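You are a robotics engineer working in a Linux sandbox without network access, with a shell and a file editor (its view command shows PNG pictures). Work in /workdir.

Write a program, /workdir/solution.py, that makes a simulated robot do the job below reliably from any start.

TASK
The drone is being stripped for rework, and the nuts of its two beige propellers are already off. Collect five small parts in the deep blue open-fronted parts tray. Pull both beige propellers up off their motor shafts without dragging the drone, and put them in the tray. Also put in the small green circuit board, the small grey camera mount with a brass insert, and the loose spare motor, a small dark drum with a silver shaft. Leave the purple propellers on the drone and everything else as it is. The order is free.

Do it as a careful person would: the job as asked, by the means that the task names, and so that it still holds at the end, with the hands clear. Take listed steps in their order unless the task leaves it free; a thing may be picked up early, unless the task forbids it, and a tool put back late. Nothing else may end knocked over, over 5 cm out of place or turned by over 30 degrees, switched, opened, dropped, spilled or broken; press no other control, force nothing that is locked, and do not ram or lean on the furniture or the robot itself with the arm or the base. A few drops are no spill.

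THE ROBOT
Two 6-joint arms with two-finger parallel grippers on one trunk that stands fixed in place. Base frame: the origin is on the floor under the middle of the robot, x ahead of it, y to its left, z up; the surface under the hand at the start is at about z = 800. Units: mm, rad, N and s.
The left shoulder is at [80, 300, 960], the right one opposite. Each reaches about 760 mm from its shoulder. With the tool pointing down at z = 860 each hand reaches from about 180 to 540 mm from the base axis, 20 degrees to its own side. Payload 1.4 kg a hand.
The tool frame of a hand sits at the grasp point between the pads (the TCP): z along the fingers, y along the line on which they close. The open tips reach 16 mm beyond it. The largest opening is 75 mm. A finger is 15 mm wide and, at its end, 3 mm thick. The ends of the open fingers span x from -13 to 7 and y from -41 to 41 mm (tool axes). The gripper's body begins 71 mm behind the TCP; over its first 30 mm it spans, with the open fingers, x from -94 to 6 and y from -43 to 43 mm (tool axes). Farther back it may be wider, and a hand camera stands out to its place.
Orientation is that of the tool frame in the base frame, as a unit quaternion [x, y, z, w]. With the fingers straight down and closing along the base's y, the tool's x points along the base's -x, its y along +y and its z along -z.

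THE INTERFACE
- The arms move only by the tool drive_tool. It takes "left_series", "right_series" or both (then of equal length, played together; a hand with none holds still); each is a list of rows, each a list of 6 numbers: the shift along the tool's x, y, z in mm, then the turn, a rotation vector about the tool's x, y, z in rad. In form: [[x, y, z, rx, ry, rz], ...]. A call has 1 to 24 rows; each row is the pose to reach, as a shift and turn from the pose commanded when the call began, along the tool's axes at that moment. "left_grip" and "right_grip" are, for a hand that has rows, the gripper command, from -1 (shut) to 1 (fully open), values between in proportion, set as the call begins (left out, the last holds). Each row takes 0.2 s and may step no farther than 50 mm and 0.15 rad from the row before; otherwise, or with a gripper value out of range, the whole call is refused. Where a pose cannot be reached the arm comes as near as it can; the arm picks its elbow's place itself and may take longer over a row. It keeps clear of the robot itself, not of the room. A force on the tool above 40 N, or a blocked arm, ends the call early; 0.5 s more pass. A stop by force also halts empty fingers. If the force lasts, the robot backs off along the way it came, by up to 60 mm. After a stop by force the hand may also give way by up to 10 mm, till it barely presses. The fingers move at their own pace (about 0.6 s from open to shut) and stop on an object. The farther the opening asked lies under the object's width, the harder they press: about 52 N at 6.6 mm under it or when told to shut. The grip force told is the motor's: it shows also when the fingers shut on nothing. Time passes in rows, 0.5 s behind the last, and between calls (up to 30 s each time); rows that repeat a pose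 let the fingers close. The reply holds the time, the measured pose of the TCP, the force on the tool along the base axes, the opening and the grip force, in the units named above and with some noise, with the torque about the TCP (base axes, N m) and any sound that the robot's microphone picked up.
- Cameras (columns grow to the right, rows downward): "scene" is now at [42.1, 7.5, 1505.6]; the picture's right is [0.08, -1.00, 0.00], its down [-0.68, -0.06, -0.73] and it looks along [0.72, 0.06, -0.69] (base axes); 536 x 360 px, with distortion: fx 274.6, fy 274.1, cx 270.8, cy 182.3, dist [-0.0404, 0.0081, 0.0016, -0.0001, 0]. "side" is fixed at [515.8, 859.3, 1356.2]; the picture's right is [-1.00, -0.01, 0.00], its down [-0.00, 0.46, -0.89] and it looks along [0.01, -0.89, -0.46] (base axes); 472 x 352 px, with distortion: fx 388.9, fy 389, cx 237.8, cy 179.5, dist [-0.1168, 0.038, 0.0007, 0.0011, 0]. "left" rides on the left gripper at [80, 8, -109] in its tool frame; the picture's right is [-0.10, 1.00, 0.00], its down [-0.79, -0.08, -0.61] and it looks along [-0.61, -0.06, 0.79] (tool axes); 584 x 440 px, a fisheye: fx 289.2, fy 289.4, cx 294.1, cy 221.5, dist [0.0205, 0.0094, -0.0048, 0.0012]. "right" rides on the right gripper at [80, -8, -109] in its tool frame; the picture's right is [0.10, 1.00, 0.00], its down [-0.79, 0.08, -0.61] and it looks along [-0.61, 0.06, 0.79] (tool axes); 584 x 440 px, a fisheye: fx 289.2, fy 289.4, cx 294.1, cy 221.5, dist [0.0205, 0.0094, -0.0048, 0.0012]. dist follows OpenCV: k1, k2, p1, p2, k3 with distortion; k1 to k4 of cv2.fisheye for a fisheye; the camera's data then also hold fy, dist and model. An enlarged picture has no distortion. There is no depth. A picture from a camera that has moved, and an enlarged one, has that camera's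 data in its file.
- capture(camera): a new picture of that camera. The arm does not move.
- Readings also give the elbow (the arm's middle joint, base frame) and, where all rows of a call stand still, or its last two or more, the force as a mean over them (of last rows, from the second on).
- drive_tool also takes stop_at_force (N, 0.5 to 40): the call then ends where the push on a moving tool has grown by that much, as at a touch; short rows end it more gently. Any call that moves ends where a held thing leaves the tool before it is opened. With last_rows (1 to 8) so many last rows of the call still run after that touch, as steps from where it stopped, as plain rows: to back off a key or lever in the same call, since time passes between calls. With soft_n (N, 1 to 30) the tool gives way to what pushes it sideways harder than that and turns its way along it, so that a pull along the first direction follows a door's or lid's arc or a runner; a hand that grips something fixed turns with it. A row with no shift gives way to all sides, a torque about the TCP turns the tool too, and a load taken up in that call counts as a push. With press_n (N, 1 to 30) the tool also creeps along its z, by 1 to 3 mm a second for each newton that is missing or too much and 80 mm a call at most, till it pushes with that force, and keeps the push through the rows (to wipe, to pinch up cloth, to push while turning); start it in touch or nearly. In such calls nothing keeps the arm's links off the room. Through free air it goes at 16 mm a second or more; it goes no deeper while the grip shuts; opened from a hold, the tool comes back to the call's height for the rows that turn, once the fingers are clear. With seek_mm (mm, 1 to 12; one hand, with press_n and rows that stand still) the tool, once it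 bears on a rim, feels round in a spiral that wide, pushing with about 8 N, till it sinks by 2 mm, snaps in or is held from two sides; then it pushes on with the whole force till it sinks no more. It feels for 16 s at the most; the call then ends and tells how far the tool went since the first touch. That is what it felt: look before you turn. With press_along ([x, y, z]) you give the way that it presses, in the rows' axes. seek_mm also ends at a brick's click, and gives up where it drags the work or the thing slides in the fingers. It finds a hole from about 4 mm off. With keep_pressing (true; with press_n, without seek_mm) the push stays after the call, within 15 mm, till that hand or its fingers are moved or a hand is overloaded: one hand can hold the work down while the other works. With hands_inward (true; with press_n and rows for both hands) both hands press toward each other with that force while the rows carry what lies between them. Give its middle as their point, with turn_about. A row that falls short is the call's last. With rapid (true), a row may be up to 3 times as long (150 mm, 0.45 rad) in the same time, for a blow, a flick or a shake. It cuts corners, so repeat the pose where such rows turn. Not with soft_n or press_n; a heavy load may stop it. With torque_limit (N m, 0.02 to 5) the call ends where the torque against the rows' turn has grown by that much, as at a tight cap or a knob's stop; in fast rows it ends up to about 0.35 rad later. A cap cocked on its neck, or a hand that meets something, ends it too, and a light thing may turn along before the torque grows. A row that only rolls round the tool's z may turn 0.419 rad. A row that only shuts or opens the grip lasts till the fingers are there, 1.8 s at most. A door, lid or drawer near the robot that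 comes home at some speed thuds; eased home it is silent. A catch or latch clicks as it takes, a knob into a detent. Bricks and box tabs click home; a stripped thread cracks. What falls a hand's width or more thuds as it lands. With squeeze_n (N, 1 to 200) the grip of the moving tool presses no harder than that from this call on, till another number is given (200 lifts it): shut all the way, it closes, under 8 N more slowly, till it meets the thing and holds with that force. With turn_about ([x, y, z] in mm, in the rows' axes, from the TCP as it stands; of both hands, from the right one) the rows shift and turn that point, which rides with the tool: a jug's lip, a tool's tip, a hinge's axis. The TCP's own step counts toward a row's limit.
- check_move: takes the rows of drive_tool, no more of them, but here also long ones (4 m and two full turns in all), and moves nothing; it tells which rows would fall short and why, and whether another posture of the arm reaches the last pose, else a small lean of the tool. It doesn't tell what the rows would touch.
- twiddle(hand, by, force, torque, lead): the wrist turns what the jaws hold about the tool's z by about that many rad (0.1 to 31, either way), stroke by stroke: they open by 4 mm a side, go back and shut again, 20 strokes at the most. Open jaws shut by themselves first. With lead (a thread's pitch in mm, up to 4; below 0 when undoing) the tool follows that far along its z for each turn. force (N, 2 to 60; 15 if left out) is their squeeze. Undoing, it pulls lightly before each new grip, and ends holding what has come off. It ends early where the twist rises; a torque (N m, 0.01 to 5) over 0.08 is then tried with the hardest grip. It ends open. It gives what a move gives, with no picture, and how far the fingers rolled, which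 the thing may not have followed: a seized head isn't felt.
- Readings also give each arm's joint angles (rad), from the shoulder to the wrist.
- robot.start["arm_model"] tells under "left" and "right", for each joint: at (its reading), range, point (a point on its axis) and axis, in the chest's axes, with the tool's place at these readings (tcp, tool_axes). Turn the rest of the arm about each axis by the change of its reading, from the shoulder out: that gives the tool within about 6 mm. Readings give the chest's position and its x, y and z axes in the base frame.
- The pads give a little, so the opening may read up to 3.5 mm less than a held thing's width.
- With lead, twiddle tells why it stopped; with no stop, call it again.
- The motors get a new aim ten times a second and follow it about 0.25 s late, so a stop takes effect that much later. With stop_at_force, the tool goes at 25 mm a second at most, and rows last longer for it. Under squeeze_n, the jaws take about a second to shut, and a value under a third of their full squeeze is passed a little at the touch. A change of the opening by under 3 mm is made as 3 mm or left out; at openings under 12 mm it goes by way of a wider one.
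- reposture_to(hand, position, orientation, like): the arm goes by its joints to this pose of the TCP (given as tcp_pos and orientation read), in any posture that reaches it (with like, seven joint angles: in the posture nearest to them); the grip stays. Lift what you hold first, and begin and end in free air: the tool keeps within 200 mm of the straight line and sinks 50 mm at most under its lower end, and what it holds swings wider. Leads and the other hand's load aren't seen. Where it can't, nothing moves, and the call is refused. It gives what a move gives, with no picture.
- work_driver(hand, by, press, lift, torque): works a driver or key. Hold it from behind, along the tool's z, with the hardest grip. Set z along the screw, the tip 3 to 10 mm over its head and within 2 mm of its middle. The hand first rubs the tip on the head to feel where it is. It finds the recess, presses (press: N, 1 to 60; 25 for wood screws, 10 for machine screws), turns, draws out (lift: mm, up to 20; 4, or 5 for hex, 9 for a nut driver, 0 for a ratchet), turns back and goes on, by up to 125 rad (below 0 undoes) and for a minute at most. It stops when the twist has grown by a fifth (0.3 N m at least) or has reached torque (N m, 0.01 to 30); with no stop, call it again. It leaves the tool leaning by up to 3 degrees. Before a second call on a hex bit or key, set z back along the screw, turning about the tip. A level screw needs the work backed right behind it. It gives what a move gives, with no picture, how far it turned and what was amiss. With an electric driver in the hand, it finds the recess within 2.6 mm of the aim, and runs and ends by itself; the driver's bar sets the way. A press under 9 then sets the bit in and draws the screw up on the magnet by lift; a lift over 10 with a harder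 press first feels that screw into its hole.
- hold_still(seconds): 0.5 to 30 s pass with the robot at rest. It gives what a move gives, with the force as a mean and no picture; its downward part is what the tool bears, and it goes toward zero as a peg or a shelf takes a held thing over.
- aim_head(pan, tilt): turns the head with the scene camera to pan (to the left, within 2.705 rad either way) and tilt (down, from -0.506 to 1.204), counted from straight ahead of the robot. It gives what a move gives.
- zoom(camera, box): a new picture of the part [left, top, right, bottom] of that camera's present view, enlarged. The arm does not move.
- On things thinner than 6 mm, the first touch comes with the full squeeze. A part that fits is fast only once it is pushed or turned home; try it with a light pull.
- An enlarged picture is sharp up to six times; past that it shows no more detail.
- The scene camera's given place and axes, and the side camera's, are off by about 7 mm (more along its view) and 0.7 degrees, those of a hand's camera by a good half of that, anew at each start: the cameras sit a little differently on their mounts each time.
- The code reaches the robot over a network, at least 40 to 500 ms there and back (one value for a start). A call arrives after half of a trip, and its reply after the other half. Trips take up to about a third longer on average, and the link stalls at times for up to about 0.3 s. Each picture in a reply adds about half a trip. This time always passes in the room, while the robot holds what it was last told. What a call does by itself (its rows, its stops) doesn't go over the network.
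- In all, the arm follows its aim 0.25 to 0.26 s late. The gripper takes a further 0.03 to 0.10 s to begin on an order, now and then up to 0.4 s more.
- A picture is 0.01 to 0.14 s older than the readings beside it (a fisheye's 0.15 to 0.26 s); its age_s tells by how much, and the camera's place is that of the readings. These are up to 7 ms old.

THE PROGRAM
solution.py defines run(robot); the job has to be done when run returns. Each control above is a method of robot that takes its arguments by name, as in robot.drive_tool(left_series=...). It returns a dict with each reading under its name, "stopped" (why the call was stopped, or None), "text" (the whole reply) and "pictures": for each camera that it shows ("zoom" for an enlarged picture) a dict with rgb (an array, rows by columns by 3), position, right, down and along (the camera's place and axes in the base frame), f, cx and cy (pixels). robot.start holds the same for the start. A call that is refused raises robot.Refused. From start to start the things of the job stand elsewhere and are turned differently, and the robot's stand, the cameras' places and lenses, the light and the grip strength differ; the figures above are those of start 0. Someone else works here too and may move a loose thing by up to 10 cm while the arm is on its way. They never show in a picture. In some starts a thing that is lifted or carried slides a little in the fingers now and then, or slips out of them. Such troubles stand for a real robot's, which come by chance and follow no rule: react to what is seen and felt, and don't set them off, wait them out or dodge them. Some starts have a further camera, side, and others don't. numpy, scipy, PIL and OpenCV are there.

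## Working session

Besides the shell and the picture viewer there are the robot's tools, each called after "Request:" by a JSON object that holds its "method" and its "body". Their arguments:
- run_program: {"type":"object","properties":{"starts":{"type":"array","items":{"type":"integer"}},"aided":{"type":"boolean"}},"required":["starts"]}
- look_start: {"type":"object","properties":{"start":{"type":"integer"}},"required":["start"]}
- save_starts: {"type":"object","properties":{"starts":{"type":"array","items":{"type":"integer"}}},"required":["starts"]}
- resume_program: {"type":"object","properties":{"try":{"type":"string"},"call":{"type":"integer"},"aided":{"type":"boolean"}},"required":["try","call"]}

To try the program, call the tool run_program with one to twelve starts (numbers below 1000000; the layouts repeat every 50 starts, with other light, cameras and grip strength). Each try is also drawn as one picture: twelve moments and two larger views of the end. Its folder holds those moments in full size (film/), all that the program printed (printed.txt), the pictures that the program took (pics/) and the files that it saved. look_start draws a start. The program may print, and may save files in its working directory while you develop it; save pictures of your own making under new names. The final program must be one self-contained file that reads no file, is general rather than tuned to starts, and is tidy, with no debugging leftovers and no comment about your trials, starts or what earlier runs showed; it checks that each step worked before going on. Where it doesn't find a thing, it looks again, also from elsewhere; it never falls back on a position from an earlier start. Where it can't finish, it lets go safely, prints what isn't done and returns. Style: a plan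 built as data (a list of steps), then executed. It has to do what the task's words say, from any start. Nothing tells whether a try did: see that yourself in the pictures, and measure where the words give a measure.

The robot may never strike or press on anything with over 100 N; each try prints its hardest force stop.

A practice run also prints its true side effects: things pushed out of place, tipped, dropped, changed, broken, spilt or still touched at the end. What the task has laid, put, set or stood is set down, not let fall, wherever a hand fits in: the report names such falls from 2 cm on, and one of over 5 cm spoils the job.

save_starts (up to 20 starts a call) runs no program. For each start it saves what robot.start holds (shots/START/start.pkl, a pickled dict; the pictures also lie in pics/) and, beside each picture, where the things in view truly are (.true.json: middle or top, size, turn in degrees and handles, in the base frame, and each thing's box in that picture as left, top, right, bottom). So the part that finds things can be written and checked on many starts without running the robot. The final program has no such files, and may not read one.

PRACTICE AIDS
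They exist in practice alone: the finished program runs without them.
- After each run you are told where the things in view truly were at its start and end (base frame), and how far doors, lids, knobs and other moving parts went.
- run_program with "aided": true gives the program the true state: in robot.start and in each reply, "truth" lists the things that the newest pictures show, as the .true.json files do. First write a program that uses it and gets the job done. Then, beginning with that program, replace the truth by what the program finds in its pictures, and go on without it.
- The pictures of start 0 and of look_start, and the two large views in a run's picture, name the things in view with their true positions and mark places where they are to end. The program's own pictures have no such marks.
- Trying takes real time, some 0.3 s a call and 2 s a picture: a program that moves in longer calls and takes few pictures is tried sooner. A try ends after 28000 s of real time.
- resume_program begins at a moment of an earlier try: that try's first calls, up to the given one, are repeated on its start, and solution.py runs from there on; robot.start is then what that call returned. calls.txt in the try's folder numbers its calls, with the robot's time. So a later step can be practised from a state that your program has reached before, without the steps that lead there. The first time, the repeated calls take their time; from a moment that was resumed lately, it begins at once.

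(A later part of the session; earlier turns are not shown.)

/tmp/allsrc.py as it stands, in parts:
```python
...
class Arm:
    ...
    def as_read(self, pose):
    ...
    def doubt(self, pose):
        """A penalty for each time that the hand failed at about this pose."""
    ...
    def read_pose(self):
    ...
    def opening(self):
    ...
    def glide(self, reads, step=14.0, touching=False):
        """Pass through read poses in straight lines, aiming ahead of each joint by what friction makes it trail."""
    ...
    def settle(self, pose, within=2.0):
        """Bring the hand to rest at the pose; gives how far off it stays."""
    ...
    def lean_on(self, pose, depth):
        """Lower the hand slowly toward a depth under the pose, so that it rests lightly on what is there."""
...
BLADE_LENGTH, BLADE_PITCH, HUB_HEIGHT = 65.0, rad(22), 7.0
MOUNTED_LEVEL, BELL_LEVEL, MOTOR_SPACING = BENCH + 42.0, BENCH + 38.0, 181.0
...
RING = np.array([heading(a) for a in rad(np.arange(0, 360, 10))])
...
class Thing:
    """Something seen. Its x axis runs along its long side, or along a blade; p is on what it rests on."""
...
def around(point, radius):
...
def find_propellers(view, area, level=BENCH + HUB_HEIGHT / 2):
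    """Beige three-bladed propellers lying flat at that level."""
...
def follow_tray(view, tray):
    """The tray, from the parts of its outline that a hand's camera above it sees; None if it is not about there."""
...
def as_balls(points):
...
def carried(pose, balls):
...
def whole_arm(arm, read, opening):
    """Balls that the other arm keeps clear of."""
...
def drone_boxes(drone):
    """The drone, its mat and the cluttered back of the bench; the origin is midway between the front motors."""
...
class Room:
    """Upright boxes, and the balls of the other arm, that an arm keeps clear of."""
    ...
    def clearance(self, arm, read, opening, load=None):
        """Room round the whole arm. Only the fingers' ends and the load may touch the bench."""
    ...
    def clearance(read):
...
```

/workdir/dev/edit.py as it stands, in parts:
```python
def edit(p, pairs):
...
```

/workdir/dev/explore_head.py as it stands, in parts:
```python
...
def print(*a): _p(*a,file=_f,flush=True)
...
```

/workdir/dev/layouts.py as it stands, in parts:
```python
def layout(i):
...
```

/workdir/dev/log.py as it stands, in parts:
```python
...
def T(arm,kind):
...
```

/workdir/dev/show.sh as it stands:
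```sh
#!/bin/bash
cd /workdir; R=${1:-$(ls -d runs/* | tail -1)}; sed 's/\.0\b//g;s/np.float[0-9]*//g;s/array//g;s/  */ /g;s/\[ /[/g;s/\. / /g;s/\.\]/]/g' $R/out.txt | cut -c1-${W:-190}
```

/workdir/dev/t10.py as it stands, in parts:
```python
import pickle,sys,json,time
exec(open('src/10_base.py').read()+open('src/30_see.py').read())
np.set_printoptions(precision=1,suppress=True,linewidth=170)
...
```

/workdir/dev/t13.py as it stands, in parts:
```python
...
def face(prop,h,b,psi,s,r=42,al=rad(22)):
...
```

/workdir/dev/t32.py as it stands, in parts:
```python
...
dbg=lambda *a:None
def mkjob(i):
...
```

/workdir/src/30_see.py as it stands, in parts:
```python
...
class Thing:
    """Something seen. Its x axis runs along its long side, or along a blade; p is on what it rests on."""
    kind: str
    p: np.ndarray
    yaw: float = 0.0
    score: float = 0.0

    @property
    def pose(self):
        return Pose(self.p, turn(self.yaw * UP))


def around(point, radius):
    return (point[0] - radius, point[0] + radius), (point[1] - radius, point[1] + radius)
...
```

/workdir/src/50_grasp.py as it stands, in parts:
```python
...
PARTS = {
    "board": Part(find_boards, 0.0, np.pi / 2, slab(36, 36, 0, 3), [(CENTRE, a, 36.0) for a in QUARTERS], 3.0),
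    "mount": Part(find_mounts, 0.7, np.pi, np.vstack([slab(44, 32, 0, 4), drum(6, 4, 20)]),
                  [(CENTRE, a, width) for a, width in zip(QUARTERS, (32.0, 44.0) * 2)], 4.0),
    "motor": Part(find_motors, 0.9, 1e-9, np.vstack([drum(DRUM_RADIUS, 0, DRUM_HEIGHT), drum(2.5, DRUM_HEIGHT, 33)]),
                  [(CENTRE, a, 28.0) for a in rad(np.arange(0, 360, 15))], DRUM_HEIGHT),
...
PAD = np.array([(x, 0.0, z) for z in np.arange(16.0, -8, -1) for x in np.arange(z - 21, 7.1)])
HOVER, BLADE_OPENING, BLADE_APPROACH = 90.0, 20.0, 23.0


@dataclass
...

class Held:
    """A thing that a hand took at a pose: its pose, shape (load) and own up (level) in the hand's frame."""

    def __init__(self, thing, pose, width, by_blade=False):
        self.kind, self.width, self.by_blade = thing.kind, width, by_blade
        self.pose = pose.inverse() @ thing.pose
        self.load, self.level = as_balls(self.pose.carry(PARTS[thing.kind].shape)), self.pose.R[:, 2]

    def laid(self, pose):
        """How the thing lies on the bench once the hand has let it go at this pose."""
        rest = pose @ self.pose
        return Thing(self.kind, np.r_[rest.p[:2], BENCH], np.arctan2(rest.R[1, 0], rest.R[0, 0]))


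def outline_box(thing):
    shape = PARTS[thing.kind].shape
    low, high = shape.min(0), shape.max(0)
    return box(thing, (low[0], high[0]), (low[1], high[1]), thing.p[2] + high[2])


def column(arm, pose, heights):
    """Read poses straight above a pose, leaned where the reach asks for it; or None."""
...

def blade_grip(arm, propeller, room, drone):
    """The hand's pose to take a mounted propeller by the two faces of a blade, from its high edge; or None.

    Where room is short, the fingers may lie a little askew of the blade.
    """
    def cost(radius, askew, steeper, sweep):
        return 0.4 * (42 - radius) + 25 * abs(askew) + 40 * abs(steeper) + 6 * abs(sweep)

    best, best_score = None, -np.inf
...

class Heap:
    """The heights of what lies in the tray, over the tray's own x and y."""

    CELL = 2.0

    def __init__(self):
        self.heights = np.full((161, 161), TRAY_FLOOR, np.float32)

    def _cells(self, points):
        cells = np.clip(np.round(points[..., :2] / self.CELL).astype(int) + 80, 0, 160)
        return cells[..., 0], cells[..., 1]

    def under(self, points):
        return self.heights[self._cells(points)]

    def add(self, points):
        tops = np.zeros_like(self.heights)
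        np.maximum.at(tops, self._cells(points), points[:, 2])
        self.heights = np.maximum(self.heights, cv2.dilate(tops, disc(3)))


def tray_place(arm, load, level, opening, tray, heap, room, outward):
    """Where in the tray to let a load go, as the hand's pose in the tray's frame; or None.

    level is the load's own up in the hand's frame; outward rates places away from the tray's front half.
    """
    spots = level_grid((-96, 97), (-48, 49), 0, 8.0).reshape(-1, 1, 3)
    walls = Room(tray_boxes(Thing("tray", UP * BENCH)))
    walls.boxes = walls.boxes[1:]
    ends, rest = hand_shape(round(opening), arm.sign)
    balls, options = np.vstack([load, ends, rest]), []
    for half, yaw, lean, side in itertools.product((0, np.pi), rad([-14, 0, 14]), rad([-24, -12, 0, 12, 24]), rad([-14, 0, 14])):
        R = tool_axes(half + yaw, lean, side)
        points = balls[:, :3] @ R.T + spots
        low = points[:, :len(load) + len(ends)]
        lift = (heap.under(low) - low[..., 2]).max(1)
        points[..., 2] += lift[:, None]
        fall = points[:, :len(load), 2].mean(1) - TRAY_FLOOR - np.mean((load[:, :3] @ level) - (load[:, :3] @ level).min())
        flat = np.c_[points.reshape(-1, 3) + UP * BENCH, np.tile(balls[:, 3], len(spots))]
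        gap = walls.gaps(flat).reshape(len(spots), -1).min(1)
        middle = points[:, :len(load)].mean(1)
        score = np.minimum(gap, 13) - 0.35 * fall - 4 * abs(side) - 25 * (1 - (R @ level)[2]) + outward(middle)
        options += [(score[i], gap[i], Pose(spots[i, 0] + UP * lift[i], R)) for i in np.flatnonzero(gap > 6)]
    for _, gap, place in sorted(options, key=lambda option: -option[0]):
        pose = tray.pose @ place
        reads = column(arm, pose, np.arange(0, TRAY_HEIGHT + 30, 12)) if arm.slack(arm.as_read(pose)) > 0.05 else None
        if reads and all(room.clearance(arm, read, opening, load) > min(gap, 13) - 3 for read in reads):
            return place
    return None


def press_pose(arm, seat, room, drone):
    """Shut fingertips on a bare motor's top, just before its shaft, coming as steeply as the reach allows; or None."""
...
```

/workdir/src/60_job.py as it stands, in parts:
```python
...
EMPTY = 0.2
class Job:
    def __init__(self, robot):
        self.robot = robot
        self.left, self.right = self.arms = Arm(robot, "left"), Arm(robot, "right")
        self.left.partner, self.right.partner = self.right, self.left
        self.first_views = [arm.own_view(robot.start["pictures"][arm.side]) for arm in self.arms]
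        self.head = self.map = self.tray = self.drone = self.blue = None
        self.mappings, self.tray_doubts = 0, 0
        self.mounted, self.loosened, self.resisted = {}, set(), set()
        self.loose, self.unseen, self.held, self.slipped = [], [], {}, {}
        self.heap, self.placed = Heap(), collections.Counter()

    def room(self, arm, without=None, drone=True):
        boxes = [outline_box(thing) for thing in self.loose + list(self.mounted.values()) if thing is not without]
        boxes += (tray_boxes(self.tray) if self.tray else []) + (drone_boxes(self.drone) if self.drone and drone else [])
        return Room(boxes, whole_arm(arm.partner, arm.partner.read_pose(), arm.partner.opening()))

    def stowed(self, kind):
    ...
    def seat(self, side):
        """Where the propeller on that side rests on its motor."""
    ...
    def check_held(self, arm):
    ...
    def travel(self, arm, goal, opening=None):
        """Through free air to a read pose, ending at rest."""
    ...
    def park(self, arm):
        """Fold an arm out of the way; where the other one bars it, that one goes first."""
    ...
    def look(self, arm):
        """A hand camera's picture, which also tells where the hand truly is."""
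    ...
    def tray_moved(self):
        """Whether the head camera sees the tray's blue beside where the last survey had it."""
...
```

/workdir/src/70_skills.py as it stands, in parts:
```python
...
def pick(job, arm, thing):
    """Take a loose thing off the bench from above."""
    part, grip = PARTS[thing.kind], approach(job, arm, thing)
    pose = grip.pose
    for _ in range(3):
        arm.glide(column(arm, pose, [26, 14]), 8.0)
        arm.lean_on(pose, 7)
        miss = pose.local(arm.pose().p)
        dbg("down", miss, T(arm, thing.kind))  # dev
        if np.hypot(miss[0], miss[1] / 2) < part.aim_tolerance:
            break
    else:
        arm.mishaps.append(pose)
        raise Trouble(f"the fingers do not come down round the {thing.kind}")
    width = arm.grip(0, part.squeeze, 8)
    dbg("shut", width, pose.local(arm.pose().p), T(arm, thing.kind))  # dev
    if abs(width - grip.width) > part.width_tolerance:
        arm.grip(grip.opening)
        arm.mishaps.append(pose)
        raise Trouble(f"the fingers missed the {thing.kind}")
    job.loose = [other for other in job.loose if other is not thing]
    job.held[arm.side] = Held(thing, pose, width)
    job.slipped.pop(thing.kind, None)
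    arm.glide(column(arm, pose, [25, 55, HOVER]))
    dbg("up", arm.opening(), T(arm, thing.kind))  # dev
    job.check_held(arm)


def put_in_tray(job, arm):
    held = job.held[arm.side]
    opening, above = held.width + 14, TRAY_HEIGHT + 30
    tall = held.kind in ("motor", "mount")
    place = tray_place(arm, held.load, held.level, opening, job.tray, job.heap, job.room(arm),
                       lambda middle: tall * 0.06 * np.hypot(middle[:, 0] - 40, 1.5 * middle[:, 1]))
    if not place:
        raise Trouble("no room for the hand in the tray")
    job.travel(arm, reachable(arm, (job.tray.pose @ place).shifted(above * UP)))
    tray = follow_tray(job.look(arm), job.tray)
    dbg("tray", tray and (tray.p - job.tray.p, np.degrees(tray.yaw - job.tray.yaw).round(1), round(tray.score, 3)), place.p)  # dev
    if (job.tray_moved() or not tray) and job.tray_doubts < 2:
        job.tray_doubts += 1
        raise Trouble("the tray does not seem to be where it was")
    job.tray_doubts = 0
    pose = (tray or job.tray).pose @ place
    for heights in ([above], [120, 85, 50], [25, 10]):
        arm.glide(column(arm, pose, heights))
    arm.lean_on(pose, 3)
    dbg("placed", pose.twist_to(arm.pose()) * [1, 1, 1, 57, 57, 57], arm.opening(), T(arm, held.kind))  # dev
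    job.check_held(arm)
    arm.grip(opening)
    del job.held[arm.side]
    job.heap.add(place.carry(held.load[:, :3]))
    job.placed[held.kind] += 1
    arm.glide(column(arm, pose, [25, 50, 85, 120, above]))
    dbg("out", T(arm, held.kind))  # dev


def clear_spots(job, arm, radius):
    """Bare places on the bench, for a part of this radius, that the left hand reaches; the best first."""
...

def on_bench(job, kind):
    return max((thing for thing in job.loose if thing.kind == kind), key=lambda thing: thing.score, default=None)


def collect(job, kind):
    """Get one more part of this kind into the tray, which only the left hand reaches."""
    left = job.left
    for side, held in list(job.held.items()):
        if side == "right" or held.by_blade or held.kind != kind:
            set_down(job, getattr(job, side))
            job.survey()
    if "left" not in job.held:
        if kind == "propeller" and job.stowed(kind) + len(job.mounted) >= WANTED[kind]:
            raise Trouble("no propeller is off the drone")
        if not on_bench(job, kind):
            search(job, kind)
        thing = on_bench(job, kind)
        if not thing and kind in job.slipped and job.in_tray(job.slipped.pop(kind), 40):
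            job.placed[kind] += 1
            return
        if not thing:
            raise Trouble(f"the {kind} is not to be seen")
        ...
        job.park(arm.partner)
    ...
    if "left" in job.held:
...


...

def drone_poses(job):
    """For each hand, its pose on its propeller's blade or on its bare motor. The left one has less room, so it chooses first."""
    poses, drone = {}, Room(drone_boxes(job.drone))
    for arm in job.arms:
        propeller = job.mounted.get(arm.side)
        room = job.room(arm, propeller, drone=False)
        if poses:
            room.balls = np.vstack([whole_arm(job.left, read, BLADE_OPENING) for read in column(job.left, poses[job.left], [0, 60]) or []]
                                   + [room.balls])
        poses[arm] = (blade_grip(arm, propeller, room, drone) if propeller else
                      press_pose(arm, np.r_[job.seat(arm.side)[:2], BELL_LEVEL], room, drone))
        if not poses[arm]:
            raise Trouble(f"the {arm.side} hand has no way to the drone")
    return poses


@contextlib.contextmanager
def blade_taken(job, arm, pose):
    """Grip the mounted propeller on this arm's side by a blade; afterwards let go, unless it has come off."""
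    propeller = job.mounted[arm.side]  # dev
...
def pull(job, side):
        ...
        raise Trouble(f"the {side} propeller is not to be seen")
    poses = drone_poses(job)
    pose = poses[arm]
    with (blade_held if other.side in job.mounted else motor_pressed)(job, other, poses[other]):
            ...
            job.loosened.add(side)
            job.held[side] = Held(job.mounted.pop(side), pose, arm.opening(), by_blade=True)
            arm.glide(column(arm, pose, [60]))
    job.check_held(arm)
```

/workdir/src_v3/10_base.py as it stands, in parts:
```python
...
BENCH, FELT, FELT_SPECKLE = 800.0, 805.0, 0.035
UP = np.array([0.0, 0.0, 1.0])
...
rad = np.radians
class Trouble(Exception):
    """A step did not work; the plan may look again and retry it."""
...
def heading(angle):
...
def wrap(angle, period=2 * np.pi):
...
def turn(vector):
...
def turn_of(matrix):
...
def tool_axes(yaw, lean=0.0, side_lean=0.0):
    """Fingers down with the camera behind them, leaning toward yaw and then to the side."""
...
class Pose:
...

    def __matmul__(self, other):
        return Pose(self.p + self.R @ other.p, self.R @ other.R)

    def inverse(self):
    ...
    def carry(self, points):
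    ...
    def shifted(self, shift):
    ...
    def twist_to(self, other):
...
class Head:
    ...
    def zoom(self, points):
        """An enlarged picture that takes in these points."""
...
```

View /workdir/start0/pics/000_scene.png

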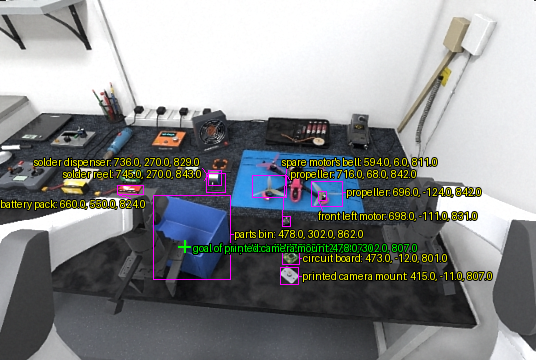

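```bash
cd /workdir; cat > /tmp/a.py <<'E'
exec(open('/workdir/dev/lib.py').read());exec(open('/workdir/dev/layouts.py').read())
for i in range(29):
    L=layout(i);print(i,L['d'][:2],'tray',L['tray'].p[:2],round(np.degrees(L['tray'].yaw)%360),*[(k,L[k].p[:2]) for k in('board','mount','motor') if k in L])
E
python3 /tmp/a.py | sed 's/array//g;s/\. */ /g'; W=170 dev/show.sh runs/027_start50 | grep -v glide | sed -n 1,140p | cut -c1-170
```

```text
0 [0 0 ] tray [478 302 ] 77 ('board', ([473 , -12 ])) ('mount', ([415 , -11 ])) ('motor', ([594 ,   6 ]))
1 [  0 -50 ] tray [452 189 ] 61 ('board', ([340 , -13 ])) ('mount', ([462 , -20 ])) ('motor', ([542 ,  21 ]))
2 [-50 0 ] tray [402 288 ] 90 ('board', ([497 ,  70 ])) ('mount', ([367 ,  83 ])) ('motor', ([427 , 141 ]))
3 [50 50 ] tray [490 420 ] 263 ('board', ([409 , 241 ])) ('mount', ([495 ,  89 ])) ('motor', ([476 , 215 ]))
4 [ -50 -150 ] tray [389 206 ] 28 ('board', ([477 ,  13 ])) ('mount', ([ 449 , -218 ]))
5 [   0 -100 ] tray [454 244 ] 38 ('board', ([388 ,  72 ])) ('mount', ([ 532 , -166 ])) ('motor', ([474 ,  34 ]))
6 [  0 -50 ] tray [436 207 ] 163 ('board', ([455 ,   6 ])) ('mount', ([474 , -62 ])) ('motor', ([457 ,  62 ]))
7 [0 0 ] tray [448 274 ] 196 ('board', ([395 , 142 ])) ('mount', ([535 , -63 ])) ('motor', ([567 , 111 ]))
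8 [   0 -100 ] tray [401 251 ] 72 ('board', ([ 469 , -123 ])) ('mount', ([442 ,  12 ])) ('motor', ([590 ,  51 ]))
9 [-50 -50 ] tray [398 241 ] 184 ('board', ([393 , -39 ])) ('mount', ([458 , -13 ])) ('motor', ([447 , 105 ]))
10 [  0 -50 ] tray [425 260 ] 277 ('board', ([498 , 104 ])) ('mount', ([544 , -74 ])) ('motor', ([452 ,  57 ]))
11 [ 50 -50 ] tray [481 271 ] 19 ('board', ([404 ,  21 ])) ('mount', ([520 , 114 ])) ('motor', ([594 , 107 ]))
12 [-100 -100 ] tray [368 205 ] 273 ('board', ([427 ,   9 ])) ('mount', ([ 380 , -126 ])) ('motor', ([350 , -56 ]))
13 [ 50 -50 ] tray [525 350 ] 205 ('board', ([528 , 141 ])) ('mount', ([452 , -25 ]))
14 [  0 -50 ] tray [448 329 ] 283 ('board', ([492 , -37 ])) ('mount', ([496 , 135 ])) ('motor', ([490 ,  68 ]))
15 [50 50 ] tray [464 424 ] 108 ('board', ([606 , 145 ])) ('mount', ([565 , -33 ])) ('motor', ([514 , 231 ]))
16 [ -50 -150 ] tray [400 147 ] 123 ('board', ([ 352 , -150 ])) ('mount', ([ 467 , -191 ])) ('motor', ([ 454 , -119 ]))
17 [-50 -50 ] tray [410 262 ] 285 ('board', ([350 ,  48 ])) ('mount', ([ 401 , -113 ])) ('motor', ([457 ,  51 ]))
18 [ -50 -150 ] tray [388 263 ] 163 ('board', ([299 , -48 ])) ('mount', ([ 486 , -170 ])) ('motor', ([434 , -89 ]))
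19 [ -50 -150 ] tray [431 307 ] 294 ('board', ([309 ,  61 ])) ('mount', ([ 472 , -220 ])) ('motor', ([ 547 , -127 ]))
20 [50 50 ] tray [494 446 ] 332 ('board', ([558 , 164 ])) ('mount', ([506 , 162 ])) ('motor', ([563 ,  66 ]))
21 [0 0 ] tray [475 402 ] 344 ('board', ([349 , 200 ])) ('mount', ([517 ,   7 ])) ('motor', ([424 , 144 ]))
22 [50 0 ] tray [485 312 ] 73 ('board', ([451 ,  63 ])) ('mount', ([490 , -45 ])) ('motor', ([501 ,  32 ]))
23 [   0 -100 ] tray [512 266 ] 279 ('board', ([544 ,  78 ])) ('mount', ([ 528 , -104 ])) ('motor', ([492 ,  66 ]))
24 [   0 -100 ] tray [494 335 ] 247 ('board', ([ 476 , -135 ])) ('mount', ([ 547 , -142 ])) ('motor', ([598 ,  16 ]))
25 [50 0 ] tray [482 385 ] 210 ('board', ([464 , 167 ])) ('mount', ([564 ,  32 ])) ('motor', ([646 ,  84 ]))
26 [  0 -50 ] tray [433 218 ] 113 ('board', ([394 ,   2 ])) ('mount', ([549 ,   8 ])) ('motor', ([465 ,   1 ]))
27 [ -50 -150 ] tray [425 260 ] 213 ('board', ([517 ,   3 ])) ('mount', ([ 393 , -210 ])) ('motor', ([360 ,  -2 ]))
28 [-50 -50 ] tray [395 303 ] 258 ('board', ([496 , -17 ])) ('mount', ([505 , -99 ])) ('motor', ([533 , 200 ]))
[0] STEP find the tray and the drone 0
[3] camera [76.5 13.9 -102.4]
[6] camera [87.4 -10.5 -116.6]
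[18] seat 2 [0 0 -10.6 -1.2 -1 0 ]
[18] survey [480 302.6 800 ] 77 0.98 ('mount', ([416.6, -11.6, 800 ]), 52, 1.9) ('motor', ([591.5, 5.5, 800 ]), 0, 1.55) ('board', ([473.3, -12.5, 800 ]), 134, 0.46) ('pr
[18] STEP put the spare motor in the tray 10.3
[18] grip motor left lean 42 28 58 11
[20] fix left [-0.8 0.1 0.2 -0.1 0.1 0.4] 384
[20] seen motor (([0., 0., 0]), 0, 1.79)
[22] fix left [0.2 0.9 -0.5 0.1 -0.4 0.2] 198
[22] seen motor (([-3 , 0.5, 0 ]), 0, 1.5)
[24] down [-0 -0.4 0.4] T[594, 6, 802, -168, 0]
[25] shut 26.9 [-1.5 -0.6 1.3] T[595, 5, 802, -168, 0]
[26] up 26.9 T[589, 8, 882, -168, 2]
[28] fix left [-2.4 -3.9 1.3 -0.5 -0.5 0.4] 57
[28] tray (([-5., -1., 0]), (1.1), (0.881)) [-16 0 25.5]
[29] blue beside 0
[33] placed [-1.2 -0.1 0.5 -0.1 0 0.2] 26.9 T[474, 285, 809, 90, 18]
[35] out T[472, 281, 806, 90, 0]
[35] STEP put the camera mount in the tray 65
[35] grip mount left lean 7 44 74 27
[37] fix left [1.5 1.8 -1.6 0.2 -0.1 -0 ] 250
[37] seen mount (([-0.8, -1.6, 0 ]), 0, 1.84)
[39] fix left [1.3 -0.8 -0.8 -0.2 -0.3 0 ] 219
[39] seen mount (([0.3, 0.5, 0 ]), 0, 1.83)
[41] down [-1.1 0.3 1.1] T[415, -11, 807, 52, 0]
[42] shut 43 [-1.2 1 1.2] T[415, -11, 807, 52, 0]
[43] up 43 T[415, -10, 896, 52, 1]
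[45] fix left [-0.6 -0.2 1.8 -0.2 0.8 -0.2] 101
[45] tray (([-3.5, 0.2, 0 ]), (-0.4), (0.875)) [-64 0 22.6]
[46] blue beside 0
[50] placed [-1.1 0.1 -1.2 0.1 -0.3 -0 ] 43 T[463, 241, 813, 167, 7]
[52] out T[463, 241, 811, 167, 0]
[52] STEP put the circuit board in the tray 101.1
[52] grip board left lean 0 36 66 25
[55] fix left [-1.8 0 -0.7 -0.2 -0.2 0.2] 224
[55] seen board (([0.5, -0.6, 0 ]), 0, 0.59)
[57] fix left [-0.9 -2 0.5 -0.1 -0.3 -0.2] 186
[57] seen board (([-0.6, 0.2, 0 ]), 1, 0.7)
[59] down [-0.2 -2.2 -0.1] T[473, -12, 801, -137, 0]
[60] shut 34.9 [-0 0.9 0 ] T[474, -12, 801, -136, 0]
[61] up 34.9 T[474, -12, 892, -136, 5]
[63] fix left [0.4 -2.2 -0.3 -0.3 0 0.1] 109
[63] tray (([-1.6, -2.5, 0 ]), (0.4), (0.866)) [24 0 20]
[64] blue beside 0
[68] placed [0 -0.6 -1 -0.1 -0.2 -0 ] 34.9 T[486, 326, 806, -103, 0]
[70] out T[486, 326, 805, -103, 0]
[70] STEP pull the right beige propeller off 138.2
[80] survey [479.8 302.5 800 ] 77 0.98 ('propeller', ([702.4, 70 , 838.5]), 4, 0.55) ('propeller', ([698.9, -110.5, 838.5]), 33, 0.71)
[80] blade left [-28.4 33.5 6.8] pitch 22 x [-0.5 0.9 -0 ] gap 22
[82] fix left [0.1 1.5 0 0 0.3 -0.7] 71
[84] fix left [1.8 1.4 0.3 -0 0.5 -0 ] 67
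[86] at [-0.5 -0.2 -2.3 0.2 0.2 0.1] T[716, 68, 842, -90, 0] T[768, -22, 853, 117, 0]
[87] shut 0.8 [1.2 -0.2 0 -0 -0.6 0.5] T[716, 68, 842, -90, 0] T[769, -22, 853, 116, 0]
[88] holding [-9.1, 4.5, 5] T[769, -22, 853, 116, 0]
[88] blade right [-2.2 -41.9 6.9] pitch 22 x [-0.2 1 0 ] gap 24
[90] fix right [-5.6 0.4 5.5 -0.2 -2.1 -1.4] 198
[92] fix right [-0.1 2.9 0.7 0 0 0.1] 85
[95] at [0 0.7 -0.4 -0.2 -0.2 0.1] T[696, -124, 842, -90, 0] T[769, -22, 853, 116, 0]
[96] TEXT heard: pop
[96] shut 0.6 [1.2 0.3 1 0.1 -0.7 0.1] T[697, -124, 843, -90, 0] T[769, -22, 853, 117, 0]
[97] lift [-0 0.2 0.3 0 -0 0 ] 0.6 T[697, -124, 843, -90, 0] T[769, -22, 853, 117, 0]
[98] lift [0.2 -0.3 0.5 -0 0 -0 ] 0.6 T[697, -124, 843, -90, 0] T[769, -22, 853, 117, 0]
[99] lift [-0.4 -0.4 1.4 -0.1 0.4 -0 ] 0.6 T[696, -124, 843, -90, 0] T[769, -22, 853, 117, 0]
[100] lift [-0.9 -1 2.4 -0.2 0.9 -0.1] 0.6 T[696, -125, 844, -90, 1] T[769, -22, 853, 116, 0]
[101] lift [-1.1 -0.5 3.9 -0.3 1.3 -0.2] 0.6 T[695, -125, 846, -90, 1] T[769, -22, 853, 116, 0]
[102] lift [-1 -0.5 7.4 -0.2 1.1 -0.1] 0.6 T[696, -125, 849, -90, 1] T[769, -22, 853, 116, 0]
[103] lift [-1 -0.8 8.6 -0.3 1.2 -0.1] 0.6 T[696, -125, 850, -90, 1] T[769, -22, 853, 116, 0]
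[104] lift [-0.2 -0.7 13.6 -0.2 0.8 -0.1] 0.6 T[697, -125, 855, -90, 1] T[769, -22, 853, 116, 0]
[105] lift [-1 -0.2 18.8 -0.1 0.4 -0 ] 0.6 T[696, -125, 861, -90, 0] T[769, -22, 853, 116, 0]
[106] lift [-1 -0.1 22.4 -0.2 0.2 -0.1] 0.6 T[696, -125, 864, -90, 0] T[769, -22, 853, 116, 0]
[107] lift [-1.2 0.1 23.8 -0.1 0.3 -0 ] 0.6 T[696, -125, 866, -90, 0] T[769, -22, 853, 116, 0]
[108] lift [-0.4 -0.5 31.9 -0.1 -0.2 -0.2] 0.6 T[697, -125, 874, -90, 0] T[769, -22, 853, 116, 0]
[110] eased [0.9 -1.2 0.4 0.7 -0.9 0.6] T[716, 68, 842, -90, 0] T[769, -22, 853, 116, 0]
[113] released T[716, 68, 842, -90, 0] T[769, -22, 853, 116, 0]
[113] STEP put the first propeller in the tray 202.8
[114] set down at [480.1 3.5 821.7] pitch 35 tilt 13
[116] fix right [3.1 -4.4 -1.6 -0.7 0 -0.5] 222
[119] laid [1.2 -0.7 0.1 -0.2 0 -0.2] 0.6 T[463, 28, 819, -59, 13]
[121] back T[464, 26, 804, -57, 0]
[132] survey [479.7 302.5 800 ] 77 0.98 ('propeller', ([459.4, 37.9, 800 ]), 66, 0.86) ('propeller', ([702.6, 70 , 838.5]), 4, 0.55)
[132] grip propeller left lean 35 13 75 40
[134] fix left [2.5 1.7 -1.1 0.5 -0.6 0.5] 126
[134] seen propeller (([-0.3, -1.5, 0 ]), 0, 1.02)
[136] fix left [-0.2 0.4 0.3 -0.1 -0.2 -0 ] 82
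[136] seen propeller (([0.2, -0.2, 0 ]), 0, 1)
[138] down [-0.2 0.5 0.9] T[464, 26, 804, -57, 0]
[139] shut 11.2 [-3 0.6 2.8] T[465, 26, 804, -57, 0]
[140] up 11 T[461, 29, 890, -57, 1]
[142] fix left [0.1 -1.2 0.1 -0.2 0 -0.1] 44
[142] tray (([-3.3, -3.4, 0 ]), (-1.7), (0.855)) [8 -8 50.1]
[143] blue beside 0
[147] placed [-0 1.1 -3.3 -0.2 0.3 -0 ] 11 T[486, 297, 831, -93, 12]
[149] out T[494, 298, 809, -85, 7]
[149] STEP pull the left beige propeller off 268.1
[159] survey [479.6 302.6 800 ] 77 0.98 ('propeller', ([702.7, 69.9, 838.5]), 4, 0.55)
[161] fix right [-2.7 0.3 1.6 0.5 0.3 0.3] 342
[163] fix right [-0.5 -0.1 1.7 0.2 0.1 -0 ] 154
[166] pressed 0.1 [2.6 1.2 -0.3 0.5 -1.2 0.5] [-0.5 0.9 -0 ] [0.7 0.4 -0.6]
[166] holding [-8, -2, 6.1] T[769, -22, 853, 116, 0]
[166] blade left [-28.3 33.6 6.8] pitch 22 x [-0.5 0.9 -0 ] gap 22
[168] fix left [-0.5 -1.8 -1.4 -0.2 0.4 -0.6] 65
[170] fix left [-0.1 -0.8 0.1 -0.1 0.3 -0.1] 67
[174] at [-0.9 1.7 0.8 0.1 -0.3 0.3] T[717, 68, 842, -90, 0] T[769, -22, 853, 116, 0]
[175] shut 0.6 [-0.4 1.4 -0.3 -0 -0 0.1] T[717, 68, 842, -90, 0] T[769, -22, 853, 116, 0]
[176] lift [-0.1 0 0.4 -0.4 0.9 0.4] 0.6 T[717, 68, 842, -90, 0] T[769, -22, 853, 116, 0]
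[177] lift [-0.2 -0.2 0.8 -0.7 1.4 0.2] 0.6 T[717, 68, 842, -90, 0] T[769, -22, 853, 116, 0]
[178] TEXT heard: pop
[178] lift [0.3 0.1 8.6 -0.8 3 0.1] 0.6 T[717, 68, 849, -90, 3] T[769, -22, 853, 116, 0]
[179] lift [0.1 0.4 6 -0.4 2.7 0.1] 0.6 T[717, 69, 845, -90, 2] T[769, -22, 853, 116, 0]
[180] lift [0 0.1 5.1 -0.7 2.2 -0.1] 0.6 T[717, 68, 844, -91, 2] T[769, -22, 853, 116, 0]
[181] lift [-0.1 0.2 5 -0.6 1.8 -0.5] 0.6 T[716, 68, 844, -91, 1] T[769, -22, 853, 116, 0]
[182] lift [0 -0.1 8.9 -0.2 1.5 -0.4] 0.6 T[717, 69, 848, -91, 1] T[769, -22, 853, 116, 0]
[183] lift [-0 -0.2 11.6 -0.3 1.1 -0.4] 0.6 T[717, 69, 851, -91, 1] T[769, -22, 853, 116, 0]
[184] lift [0.2 0.8 18.3 0 0.7 -0.2] 0.6 T[717, 69, 859, -91, 1] T[769, -22, 853, 116, 0]
[185] lift [0.2 0.9 20.4 -0 0.5 -0 ] 0.6 T[717, 70, 860, -91, 1] T[769, -22, 853, 116, 0]
[186] lift [0.3 0.4 23.7 0 0.6 0 ] 0.6 T[718, 70, 864, -90, 1] T[769, -22, 853, 116, 0]
[187] lift [0.4 -0 28 0 0.2 0.2] 0.6 T[718, 70, 869, -90, 1] T[769, -22, 853, 116, 0]
[188] lift [0.7 1.8 33.4 0.2 0.1 0.1] 0.6 T[717, 70, 873, -90, 1] T[769, -22, 853, 116, 0]
[191] released T[769, -22, 853, 116, 0]
[191] STEP put the second propeller in the tray 324.3
[192] set down at [448.2 82 821.6] pitch 35 tilt 13
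[194] fix left [1 2.8 1 -0.3 -0.9 0.4] 358
[197] laid [-0.4 1.6 -0.2 0.1 -0.1 0.2] 0.6 T[471, 32, 812, -113, 13]
[199] back T[471, 33, 804, -116, 0]
[210] survey [479.8 302.5 800 ] 77 0.97 ('propeller', ([460.4, 40.5, 800 ]), 98, 0.84)
[210] grip propeller left lean 35 13 75 40
[212] fix left [0.5 0.7 -0.3 0.4 -0.3 0.2] 193
[212] seen propeller (([0.3, -0.4, 0 ]), 0, 1.02)
[214] fix left [-0.5 -1.5 0.4 0.1 0 0.1] 85
[214] seen propeller (([0.4, -0.4, 0 ]), 0, 1.06)
[216] down [0.2 0.2 0.5] T[471, 33, 804, -116, 0]
[217] shut 12.8 [-1.8 0.9 2.3] T[471, 34, 804, -116, 0]
[218] up 12.8 T[466, 38, 890, -116, 1]
[220] fix left [-3.2 -0.5 3.5 0 0.6 0.4] 46
[220] tray None [8 -8 58.6]
[221] blue beside 0
[221] TROUBLE the tray does not seem to be where it was
[231] survey [479.8 302.5 800 ] 77 0.97
[231] STEP put the second propeller in the tray 388
```

```bash
cd /workdir; cp -r src src_v4; cat > /tmp/e.py <<'E'
exec(open('/workdir/dev/edit.py').read())
edit('src/50_grasp.py',[
(('class Held:','def outline_box'),'''class Held:
    """A thing in a hand: its pose, shape (load) and own up (level) in the hand's frame.

    For a propeller that is held by a blade's faces, twist is the side of a blade that its high edge is on.
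    """

    def __init__(self, kind, pose, width, twist=0.0):
        self.kind, self.pose, self.width, self.twist = kind, pose, width, twist
        self.load, self.level = as_balls(pose.carry(PARTS[kind].shape)), pose.R[:, 2]

    def laid(self, pose):
        """How the thing lies on the bench once the hand has let it go at this pose."""
        rest = pose @ self.pose
        return Thing(self.kind, np.r_[rest.p[:2], BENCH], rest.yaw)


'''),
(('def blade_grip(','class Heap'),'''def blade_frame(angle, radius, twist, pitch=BLADE_PITCH):
    """A place on a blade, in the propeller's frame: x runs to the blade's tip and z is normal to its upper face."""
    return Pose(radius * heading(angle) + UP * HUB_HEIGHT / 2, turn(angle * UP) @ turn([twist * pitch, 0, 0]))


def by_faces(blade, twist, sweep, flip):
    """The hand's pose on a blade's two faces, coming from its high edge, or from nearer its tip as the sweep grows."""
    y, z = flip * UP, np.array([-np.sin(sweep), -twist * np.cos(sweep), 0])
    return blade @ Pose(np.zeros(3), np.array([np.cross(y, z), y, z]).T) @ Pose(np.array([1.0, 0, -5]), np.eye(3))


def by_edges(blade, yaw):
    """The hand's pose on a blade's two edges, coming from above."""
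    return blade @ Pose(np.zeros(3), tool_axes(yaw)) @ Pose(np.array([2.0, 0, -6]), np.eye(3))


def blade_grip(arm, propeller, room, drone):
    """The hand's pose to take a mounted propeller by a blade's faces, and its pose on that blade once it is off; or None.

    Where room is short, the fingers may lie a little askew of the blade.
    """
    def cost(radius, askew, steeper, sweep):
        return 0.4 * (42 - radius) + 25 * abs(askew) + 40 * abs(steeper) + 6 * abs(sweep)

    best, best_score = None, -np.inf
    options = itertools.product((42, 35), rad([0, -10 * arm.sign]), rad([0, -6, 6]), rad(np.arange(-37.5, 46, 7.5)))
    for radius, askew, steeper, sweep in sorted(options, key=lambda option: cost(*option)):
        if best_score > 20 - cost(radius, askew, steeper, sweep):
            break
        for angle, flip in itertools.product(THIRDS, (1, -1)):
            blade = blade_frame(angle, radius, arm.sign)
            rough = Pose(blade.p + 1.5 * UP, blade_frame(angle + askew, radius, arm.sign, BLADE_PITCH + steeper).R)
            pose = propeller.pose @ by_faces(rough, arm.sign, sweep, flip)
            if arm.slack(pose) < -0.2:
                continue
            back = -BLADE_APPROACH * pose.R[:, 2]
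            reads = [arm.as_read(pose.shifted(shift)) for shift in (0, back, 30 * UP, back + 40 * UP)]
            slack = min(map(arm.slack, reads))
            if slack > 0.02 and min(drone.clearance(arm, read, BLADE_OPENING) for read in reads) > 0:
                gap = min(room.clearance(arm, read, BLADE_OPENING) for read in reads)
                score = min(gap, 16) + 20 * min(slack, 0.2) - cost(radius, askew, steeper, sweep) - arm.doubt(pose)
                if gap > -8 and score > best_score:
                    best, best_score = (pose, by_faces(blade, arm.sign, sweep + arm.sign * askew, flip)), score
    return best


def meeting(giver, held, grips, spots, room):
    """The giving hand's pose to hold a propeller out level, and the one of these grips that suits the other hand; or None."""
    def ease(arm, pose, back, room, load=None):
        if arm.slack(pose) < 0:
            return -np.inf
        reads = [arm.as_read(pose.shifted(-pose.R[:, 2] * shift)) for shift in (0, back)]
        slack, gap = min(map(arm.slack, reads)), min(room.clearance(arm, read, HANDOVER_OPENING, load) for read in reads)
        return min(gap, 25) + 40 * min(slack, 0.4) - arm.doubt(pose) if gap > 8 and slack > 0.08 else -np.inf

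    best, best_score = None, -np.inf
    for spot, height in itertools.product(spots, (70, 150)):
        for yaw in rad(np.arange(0, 360, 15)):
            propeller = Pose(spot + height * UP, turn(yaw * UP))
            pose = propeller @ held.pose.inverse()
            own = ease(giver, pose, 45, room, held.load) - height / 20
            if own + 41 > best_score:
                shared = Room(room.boxes, whole_arm(giver, giver.as_read(pose), HANDOVER_OPENING))
                for grip in grips:
                    score = own + ease(giver.partner, propeller @ grip, STAND_OFF, shared)
                    if score > best_score:
                        best, best_score = (pose, grip), score
        if best_score > 68:
            break
    return best


'''),
('HOVER, BLADE_OPENING, BLADE_APPROACH = 90.0, 20.0, 23.0\n','HOVER, BLADE_OPENING, BLADE_APPROACH = 90.0, 20.0, 23.0\nHANDOVER_OPENING, STAND_OFF, BLADE_CHORD = 34.0, 55.0, 12.0\n'),
("rad([-24, -12, 0, 12, 24]), rad([-14, 0, 14])):","rad([-24, -12, 0, 12, 24]), rad([-14, -7, 0, 7, 14])):"),
])
edit('src/10_base.py',[('''    def __matmul__(self, other):
''','''    @property
    def yaw(self):
        return np.arctan2(self.R[1, 0], self.R[0, 0])

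    def __matmul__(self, other):
''')])
edit('src/60_job.py',[
('''        return Room(boxes, whole_arm(arm.partner, arm.partner.read_pose(), arm.partner.opening()))
''','''        other, held = arm.partner, self.held.get(arm.partner.side)
        load = [carried(other.pose(), held.load[::2]) + [0, 0, 0, 5]] if held else []
        return Room(boxes, np.vstack([whole_arm(other, other.read_pose(), other.opening())] + load))
'''),
("self.mappings, self.tray_doubts = 0, 0","self.mappings, self.tray_doubts, self.fumbles = 0, 0, 0"),
])
edit('src/70_skills.py',[
("Held(thing, pose, width)","Held(thing.kind, pose.inverse() @ thing.pose, width)"),
(('    tray = follow_tray(job.look(arm)','    arm.lean_on(pose, 3)\n    dbg("placed"'),'''    if job.tray_moved() and job.tray_doubts < 2:
        job.tray_doubts += 1
        raise Trouble("the tray does not seem to be where it was")
    job.tray_doubts = 0
    pose = job.tray.pose @ place
    dbg("tray", place.p, np.degrees(turn_of(place.R @ tool_axes(place.yaw + np.pi).T)).round(), "tilt", np.degrees(np.arccos((place.R @ held.level)[2])).round())  # dev
    arm.glide(column(arm, pose, [120, 85, 50, 25, 10]))
'''),
('''    dbg("out", T(arm, held.kind))  # dev
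''','''    dbg("out", T(arm, held.kind))  # dev
    job.look(arm)
'''),
('def on_bench(job, kind):','''def held_propeller(job, arm):
    """The pose of a propeller that a hand holds level, checked with the head camera."""
    job.look(arm)
    pose = arm.pose() @ job.held[arm.side].pose
    view = job.head.zoom(pose.p + 80 * RING)
    for seen in find_propellers(view, around(pose.p, 90), pose.p[2] + HUB_HEIGHT / 2):
        yaw = wrap(seen.yaw - pose.yaw, 2 * np.pi / 3)
        dbg("held seen", seen.p - pose.p, np.degrees(yaw).round(1), round(float(seen.score), 2), T(arm, "propeller"))  # dev
        if np.linalg.norm(seen.p - pose.p) < 25:
            return Pose(seen.p, turn(yaw * UP) @ pose.R)
    dbg("held unseen", T(arm, "propeller"))  # dev
    return pose


def hand_over(job, giver):
    """Pass a propeller on in the air: to the right hand by a blade's faces, to the left one by its edges, from above."""
    taker, held = giver.partner, job.held[giver.side]
    if taker is job.left:
        grips = [by_edges(blade_frame(angle, 34, held.twist), yaw) for angle in THIRDS for yaw in (0, np.pi)]
        least, most, squeeze, twist = 6.0, 18.0, 15.0, 0.0
    else:
        grips = [by_faces(blade_frame(angle, 42, held.twist), held.twist, sweep, flip)
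                 for angle in THIRDS for sweep in rad([30, 60, 90]) for flip in (1, -1)]
        least, most, squeeze, twist = EMPTY, 5.0, 60.0, held.twist
    job.fumbles += 1
    plan = meeting(giver, held, grips, clear_spots(job, giver, BLADE_LENGTH)[:8], Room(job.room(giver).boxes))
    if not plan:
        raise Trouble("no room to pass the propeller on")
    dbg("meeting", plan[0].p, plan[0].R[:, 2], (plan[0] @ held.pose @ plan[1]).R[:, 2])  # dev
    job.park(taker)
    job.travel(giver, giver.as_read(plan[0]))
    pose = held_propeller(job, giver) @ plan[1]
    back = pose.shifted(-STAND_OFF * pose.R[:, 2])
    job.travel(taker, taker.as_read(back), HANDOVER_OPENING)
    job.look(taker)
    taker.settle(back, 3.0)
    taker.glide([taker.as_read(pose)], 7.0, touching=True)
    dbg("at", pose.twist_to(taker.pose()) * [1, 1, 1, 57, 57, 57], T(taker, "propeller"))  # dev
    width = taker.grip(0, squeeze, 7)
    dbg("shut", width, pose.twist_to(taker.pose()) * [1, 1, 1, 57, 57, 57], T(taker, "propeller"))  # dev
    job.check_held(giver)
    if not least < width < most:
        taker.mishaps.append(pose)
        withdraw(taker, HANDOVER_OPENING)
        raise Trouble(f"the {taker.side} fingers missed the blade")
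    job.held = {taker.side: Held("propeller", plan[1].inverse(), width, twist)}
    job.fumbles = 0
    withdraw(giver, BLADE_OPENING)
    dbg("passed", taker.opening(), pose.twist_to(taker.pose()) * [1, 1, 1, 57, 57, 57], T(taker, "propeller"))  # dev
    job.check_held(taker)


def withdraw(arm, opening):
    """Open the fingers and draw them straight back."""
    arm.grip(opening)
    pose = arm.pose()
    arm.glide([arm.as_read(pose.shifted(-45 * pose.R[:, 2]))], 8.0, touching=True)


def on_bench(job, kind):'''),
('''    for side, held in list(job.held.items()):
        if side == "right" or held.by_blade or held.kind != kind:
''','''    for giver in job.arms:
        held = job.held.get(giver.side)
        if held and held.twist and job.fumbles < 3:
            hand_over(job, giver)
    for side, held in list(job.held.items()):
        if side == "right" or held.twist or held.kind != kind:
'''),
(('def drone_poses(job):','@contextlib.contextmanager\ndef blade_taken'),'''def drone_poses(job):
    """Each hand's pose on its propeller's blade or its bare motor, and its hold on the blade. The left one chooses first."""
    poses, holds, drone = {}, {}, Room(drone_boxes(job.drone))
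    for arm in job.arms:
        propeller = job.mounted.get(arm.side)
        room = job.room(arm, propeller, drone=False)
        if poses:
            room.balls = np.vstack([whole_arm(job.left, read, BLADE_OPENING) for read in column(job.left, poses[job.left], [0, 60]) or []]
                                   + [room.balls])
        if propeller:
            poses[arm], holds[arm] = blade_grip(arm, propeller, room, drone) or (None, None)
        else:
            poses[arm] = press_pose(arm, np.r_[job.seat(arm.side)[:2], BELL_LEVEL], room, drone)
        if not poses[arm]:
            raise Trouble(f"the {arm.side} hand has no way to the drone")
    return poses, holds


'''),
("    poses = drone_poses(job)\n","    poses, holds = drone_poses(job)\n"),
('''            job.held[side] = Held(job.mounted.pop(side), pose, arm.opening(), by_blade=True)
''','''            del job.mounted[side]
            job.held[side] = Held("propeller", holds[arm].inverse(), arm.opening(), twist=arm.sign)
'''),
])
E
python3 /tmp/e.py
cat > dev/t40.py <<'E'
import sys;sys.argv=sys.argv[:1]+sys.argv[1:]
_n=__name__;__name__='x'
exec(open('/workdir/dev/t32.py').read())
for i in map(int,sys.argv[1:]) if len(sys.argv)>1 else range(29):
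    job,L=mkjob(i);out=[f"{i:2d}"]
    P,H=drone_poses(job)
    for a in job.arms:
        ideal=job.mounted[a.side].pose@H[a];tw=ideal.twist_to(P[a])
        out.append(f"{np.degrees(np.linalg.norm(tw[3:])):.0f}")
    def go(giver,held):
        if giver is job.right: grips=[by_edges(blade_frame(angle,34,held.twist),yaw) for angle in THIRDS for yaw in (0,np.pi)]
        else: grips=[by_faces(blade_frame(angle,42,held.twist),held.twist,s,f) for angle in THIRDS for s in rad([30,60,90]) for f in(1,-1)]
        t=time.process_time();plan=meeting(giver,held,grips,clear_spots(job,giver,65)[:8],Room(job.room(giver).boxes));t=time.process_time()-t
        if not plan: out.append('NONE');return
        pr=plan[0]@held.pose;G=pr@plan[1];tk=giver.partner
        gap=Room([],whole_arm(giver,giver.as_read(plan[0]),34)).clearance(tk,tk.as_read(G),34)
        out.append(f"{pr.p.astype(int)} hd {np.degrees(np.arctan2(*plan[0].R[1::-1,2])):4.0f} {np.degrees(np.arctan2(*G.R[1::-1,2])):4.0f} sl {giver.slack(plan[0]):.2f} {tk.slack(G):.2f} gap {gap:.0f} {t:.1f}s")
        return plan[1]
    job.mounted.pop('right')
    go(job.right,Held('propeller',H[job.right].inverse(),1,-1))
    job.mounted.pop('left')
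    g=go(job.left,Held('propeller',H[job.left].inverse(),1,1))
    if g: go(job.right,Held('propeller',g.inverse(),1,1))
    print(' | '.join(out),flush=True)
E
python3 dev/t40.py
```

```text
 0 | 0 | 0 | [460  40 950] hd   38  -30 sl 0.44 0.54 gap 25 0.1s | NONE
 1 | 6 | 0 | [410 -20 950] hd   30  -30 sl 0.42 0.37 gap 25 0.2s | NONE
 2 | 0 | 0 | [420  -9 870] hd   46  -30 sl 0.49 0.40 gap 25 0.1s | NONE
 3 | 0 | 0 | [510 140 870] hd   45  -15 sl 0.50 0.51 gap 25 0.0s | [480  70 870] hd  -46   58 sl 0.36 0.65 gap 8 1.4s | NONE
 4 | 0 | 0 | [420 -20 870] hd   15  -45 sl 0.30 0.66 gap 25 0.1s | [420 -20 950] hd  -17   73 sl 0.61 0.45 gap 19 0.5s | NONE
 5 | 0 | 0 | [410 -29 950] hd   15  -45 sl 0.30 0.57 gap 25 0.1s | [410 -30 950] hd  -47   73 sl 0.47 0.55 gap 19 0.6s | NONE
 6 | 21 | 0 | [420 -20 950] hd   38  -30 sl 0.49 0.38 gap 25 0.1s | NONE
 7 | 0 | 0 | [470  50 950] hd   30  -30 sl 0.42 0.57 gap 25 0.1s | [450  30 950] hd  -46   58 sl 0.42 0.67 gap 8 0.8s | NONE
 8 | 0 | 0 | [410 -29 950] hd   15  -45 sl 0.30 0.57 gap 25 0.1s | NONE
 9 | 0 | 0 | [420  -9 870] hd   46  -30 sl 0.49 0.40 gap 25 0.1s | NONE
10 | 0 | 0 | [430   0 870] hd   30  -30 sl 0.44 0.43 gap 25 0.1s | [430   0 870] hd   -9   73 sl 0.60 0.43 gap 13 0.6s | NONE
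11 | 0 | 0 | [460  30 870] hd   15  -45 sl 0.27 0.79 gap 25 0.1s | [460  29 870] hd  -10   88 sl 0.51 0.26 gap 26 0.2s | NONE
12 | 0 | 0 | [390 -40 950] hd   23  -45 sl 0.25 0.58 gap 25 0.6s | [370 -60 950] hd  -31   73 sl 0.57 0.42 gap 8 0.5s | NONE
13 | 0 | 0 | [490  90 870] hd   15  -45 sl 0.24 0.75 gap 25 0.1s | [490  90 870] hd  -10   88 sl 0.40 0.35 gap 26 0.1s | NONE
14 | 0 | 0 | [470  60 870] hd   30  -30 sl 0.41 0.59 gap 25 0.0s | [460  30 870] hd   -9   73 sl 0.57 0.50 gap 13 1.4s | NONE
15 | 0 | 0 | [520 170 950] hd   45  -15 sl 0.49 0.58 gap 25 0.1s | [510 140 950] hd  -31   73 sl 0.42 0.80 gap 8 1.8s | NONE
16 | 6 | 0 | [ 420 -100  950] hd   30  -30 sl 0.37 0.24 gap 25 0.6s | NONE
17 | 0 | 0 | [420  -9 870] hd   46  -30 sl 0.49 0.40 gap 25 0.1s | NONE
18 | 0 | 0 | [430  20 950] hd   30  -30 sl 0.42 0.47 gap 25 0.1s | [430  20 950] hd  -17   73 sl 0.50 0.54 gap 19 0.5s | NONE
19 | 0 | 0 | [430  30 870] hd   15  -45 sl 0.25 0.77 gap 25 0.1s | [400  10 950] hd  -17   73 sl 0.46 0.53 gap 19 0.7s | NONE
20 | 0 | 0 | [520 170 870] hd   45  -15 sl 0.49 0.58 gap 25 0.1s | [480  70 870] hd  -46   58 sl 0.36 0.65 gap 8 1.9s | NONE
21 | 0 | 0 | [470  60 870] hd   30  -30 sl 0.41 0.59 gap 25 0.1s | [460  30 870] hd  -46   58 sl 0.42 0.57 gap 8 1.7s | NONE
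22 | 0 | 0 | [460  40 870] hd   45  -15 sl 0.56 0.26 gap 25 0.1s | [460  40 870] hd   -9   73 sl 0.53 0.50 gap 13 1.2s | NONE
23 | 0 | 0 | [430   0 950] hd   30  -30 sl 0.44 0.43 gap 25 0.1s | [430   0 950] hd  -62   58 sl 0.41 0.54 gap 19 0.6s | NONE
24 | 0 | 0 | [470  50 870] hd   30  -30 sl 0.42 0.57 gap 25 0.1s | [470  49 870] hd  -17   73 sl 0.45 0.53 gap 19 0.1s | NONE
25 | 0 | 0 | [520 160 870] hd   15  -45 sl 0.21 0.63 gap 25 0.0s | [460  30 870] hd   -9   73 sl 0.57 0.50 gap 13 1.3s | NONE
26 | 0 | 0 | NONE | NONE
27 | 0 | 0 | [420 -10 870] hd   30  -30 sl 0.40 0.40 gap 25 0.1s | [440  10 950] hd  -17   73 sl 0.55 0.51 gap 19 0.5s | NONE
28 | 0 | 0 | [420  -9 870] hd   46  -30 sl 0.49 0.40 gap 25 0.1s | NONE
```

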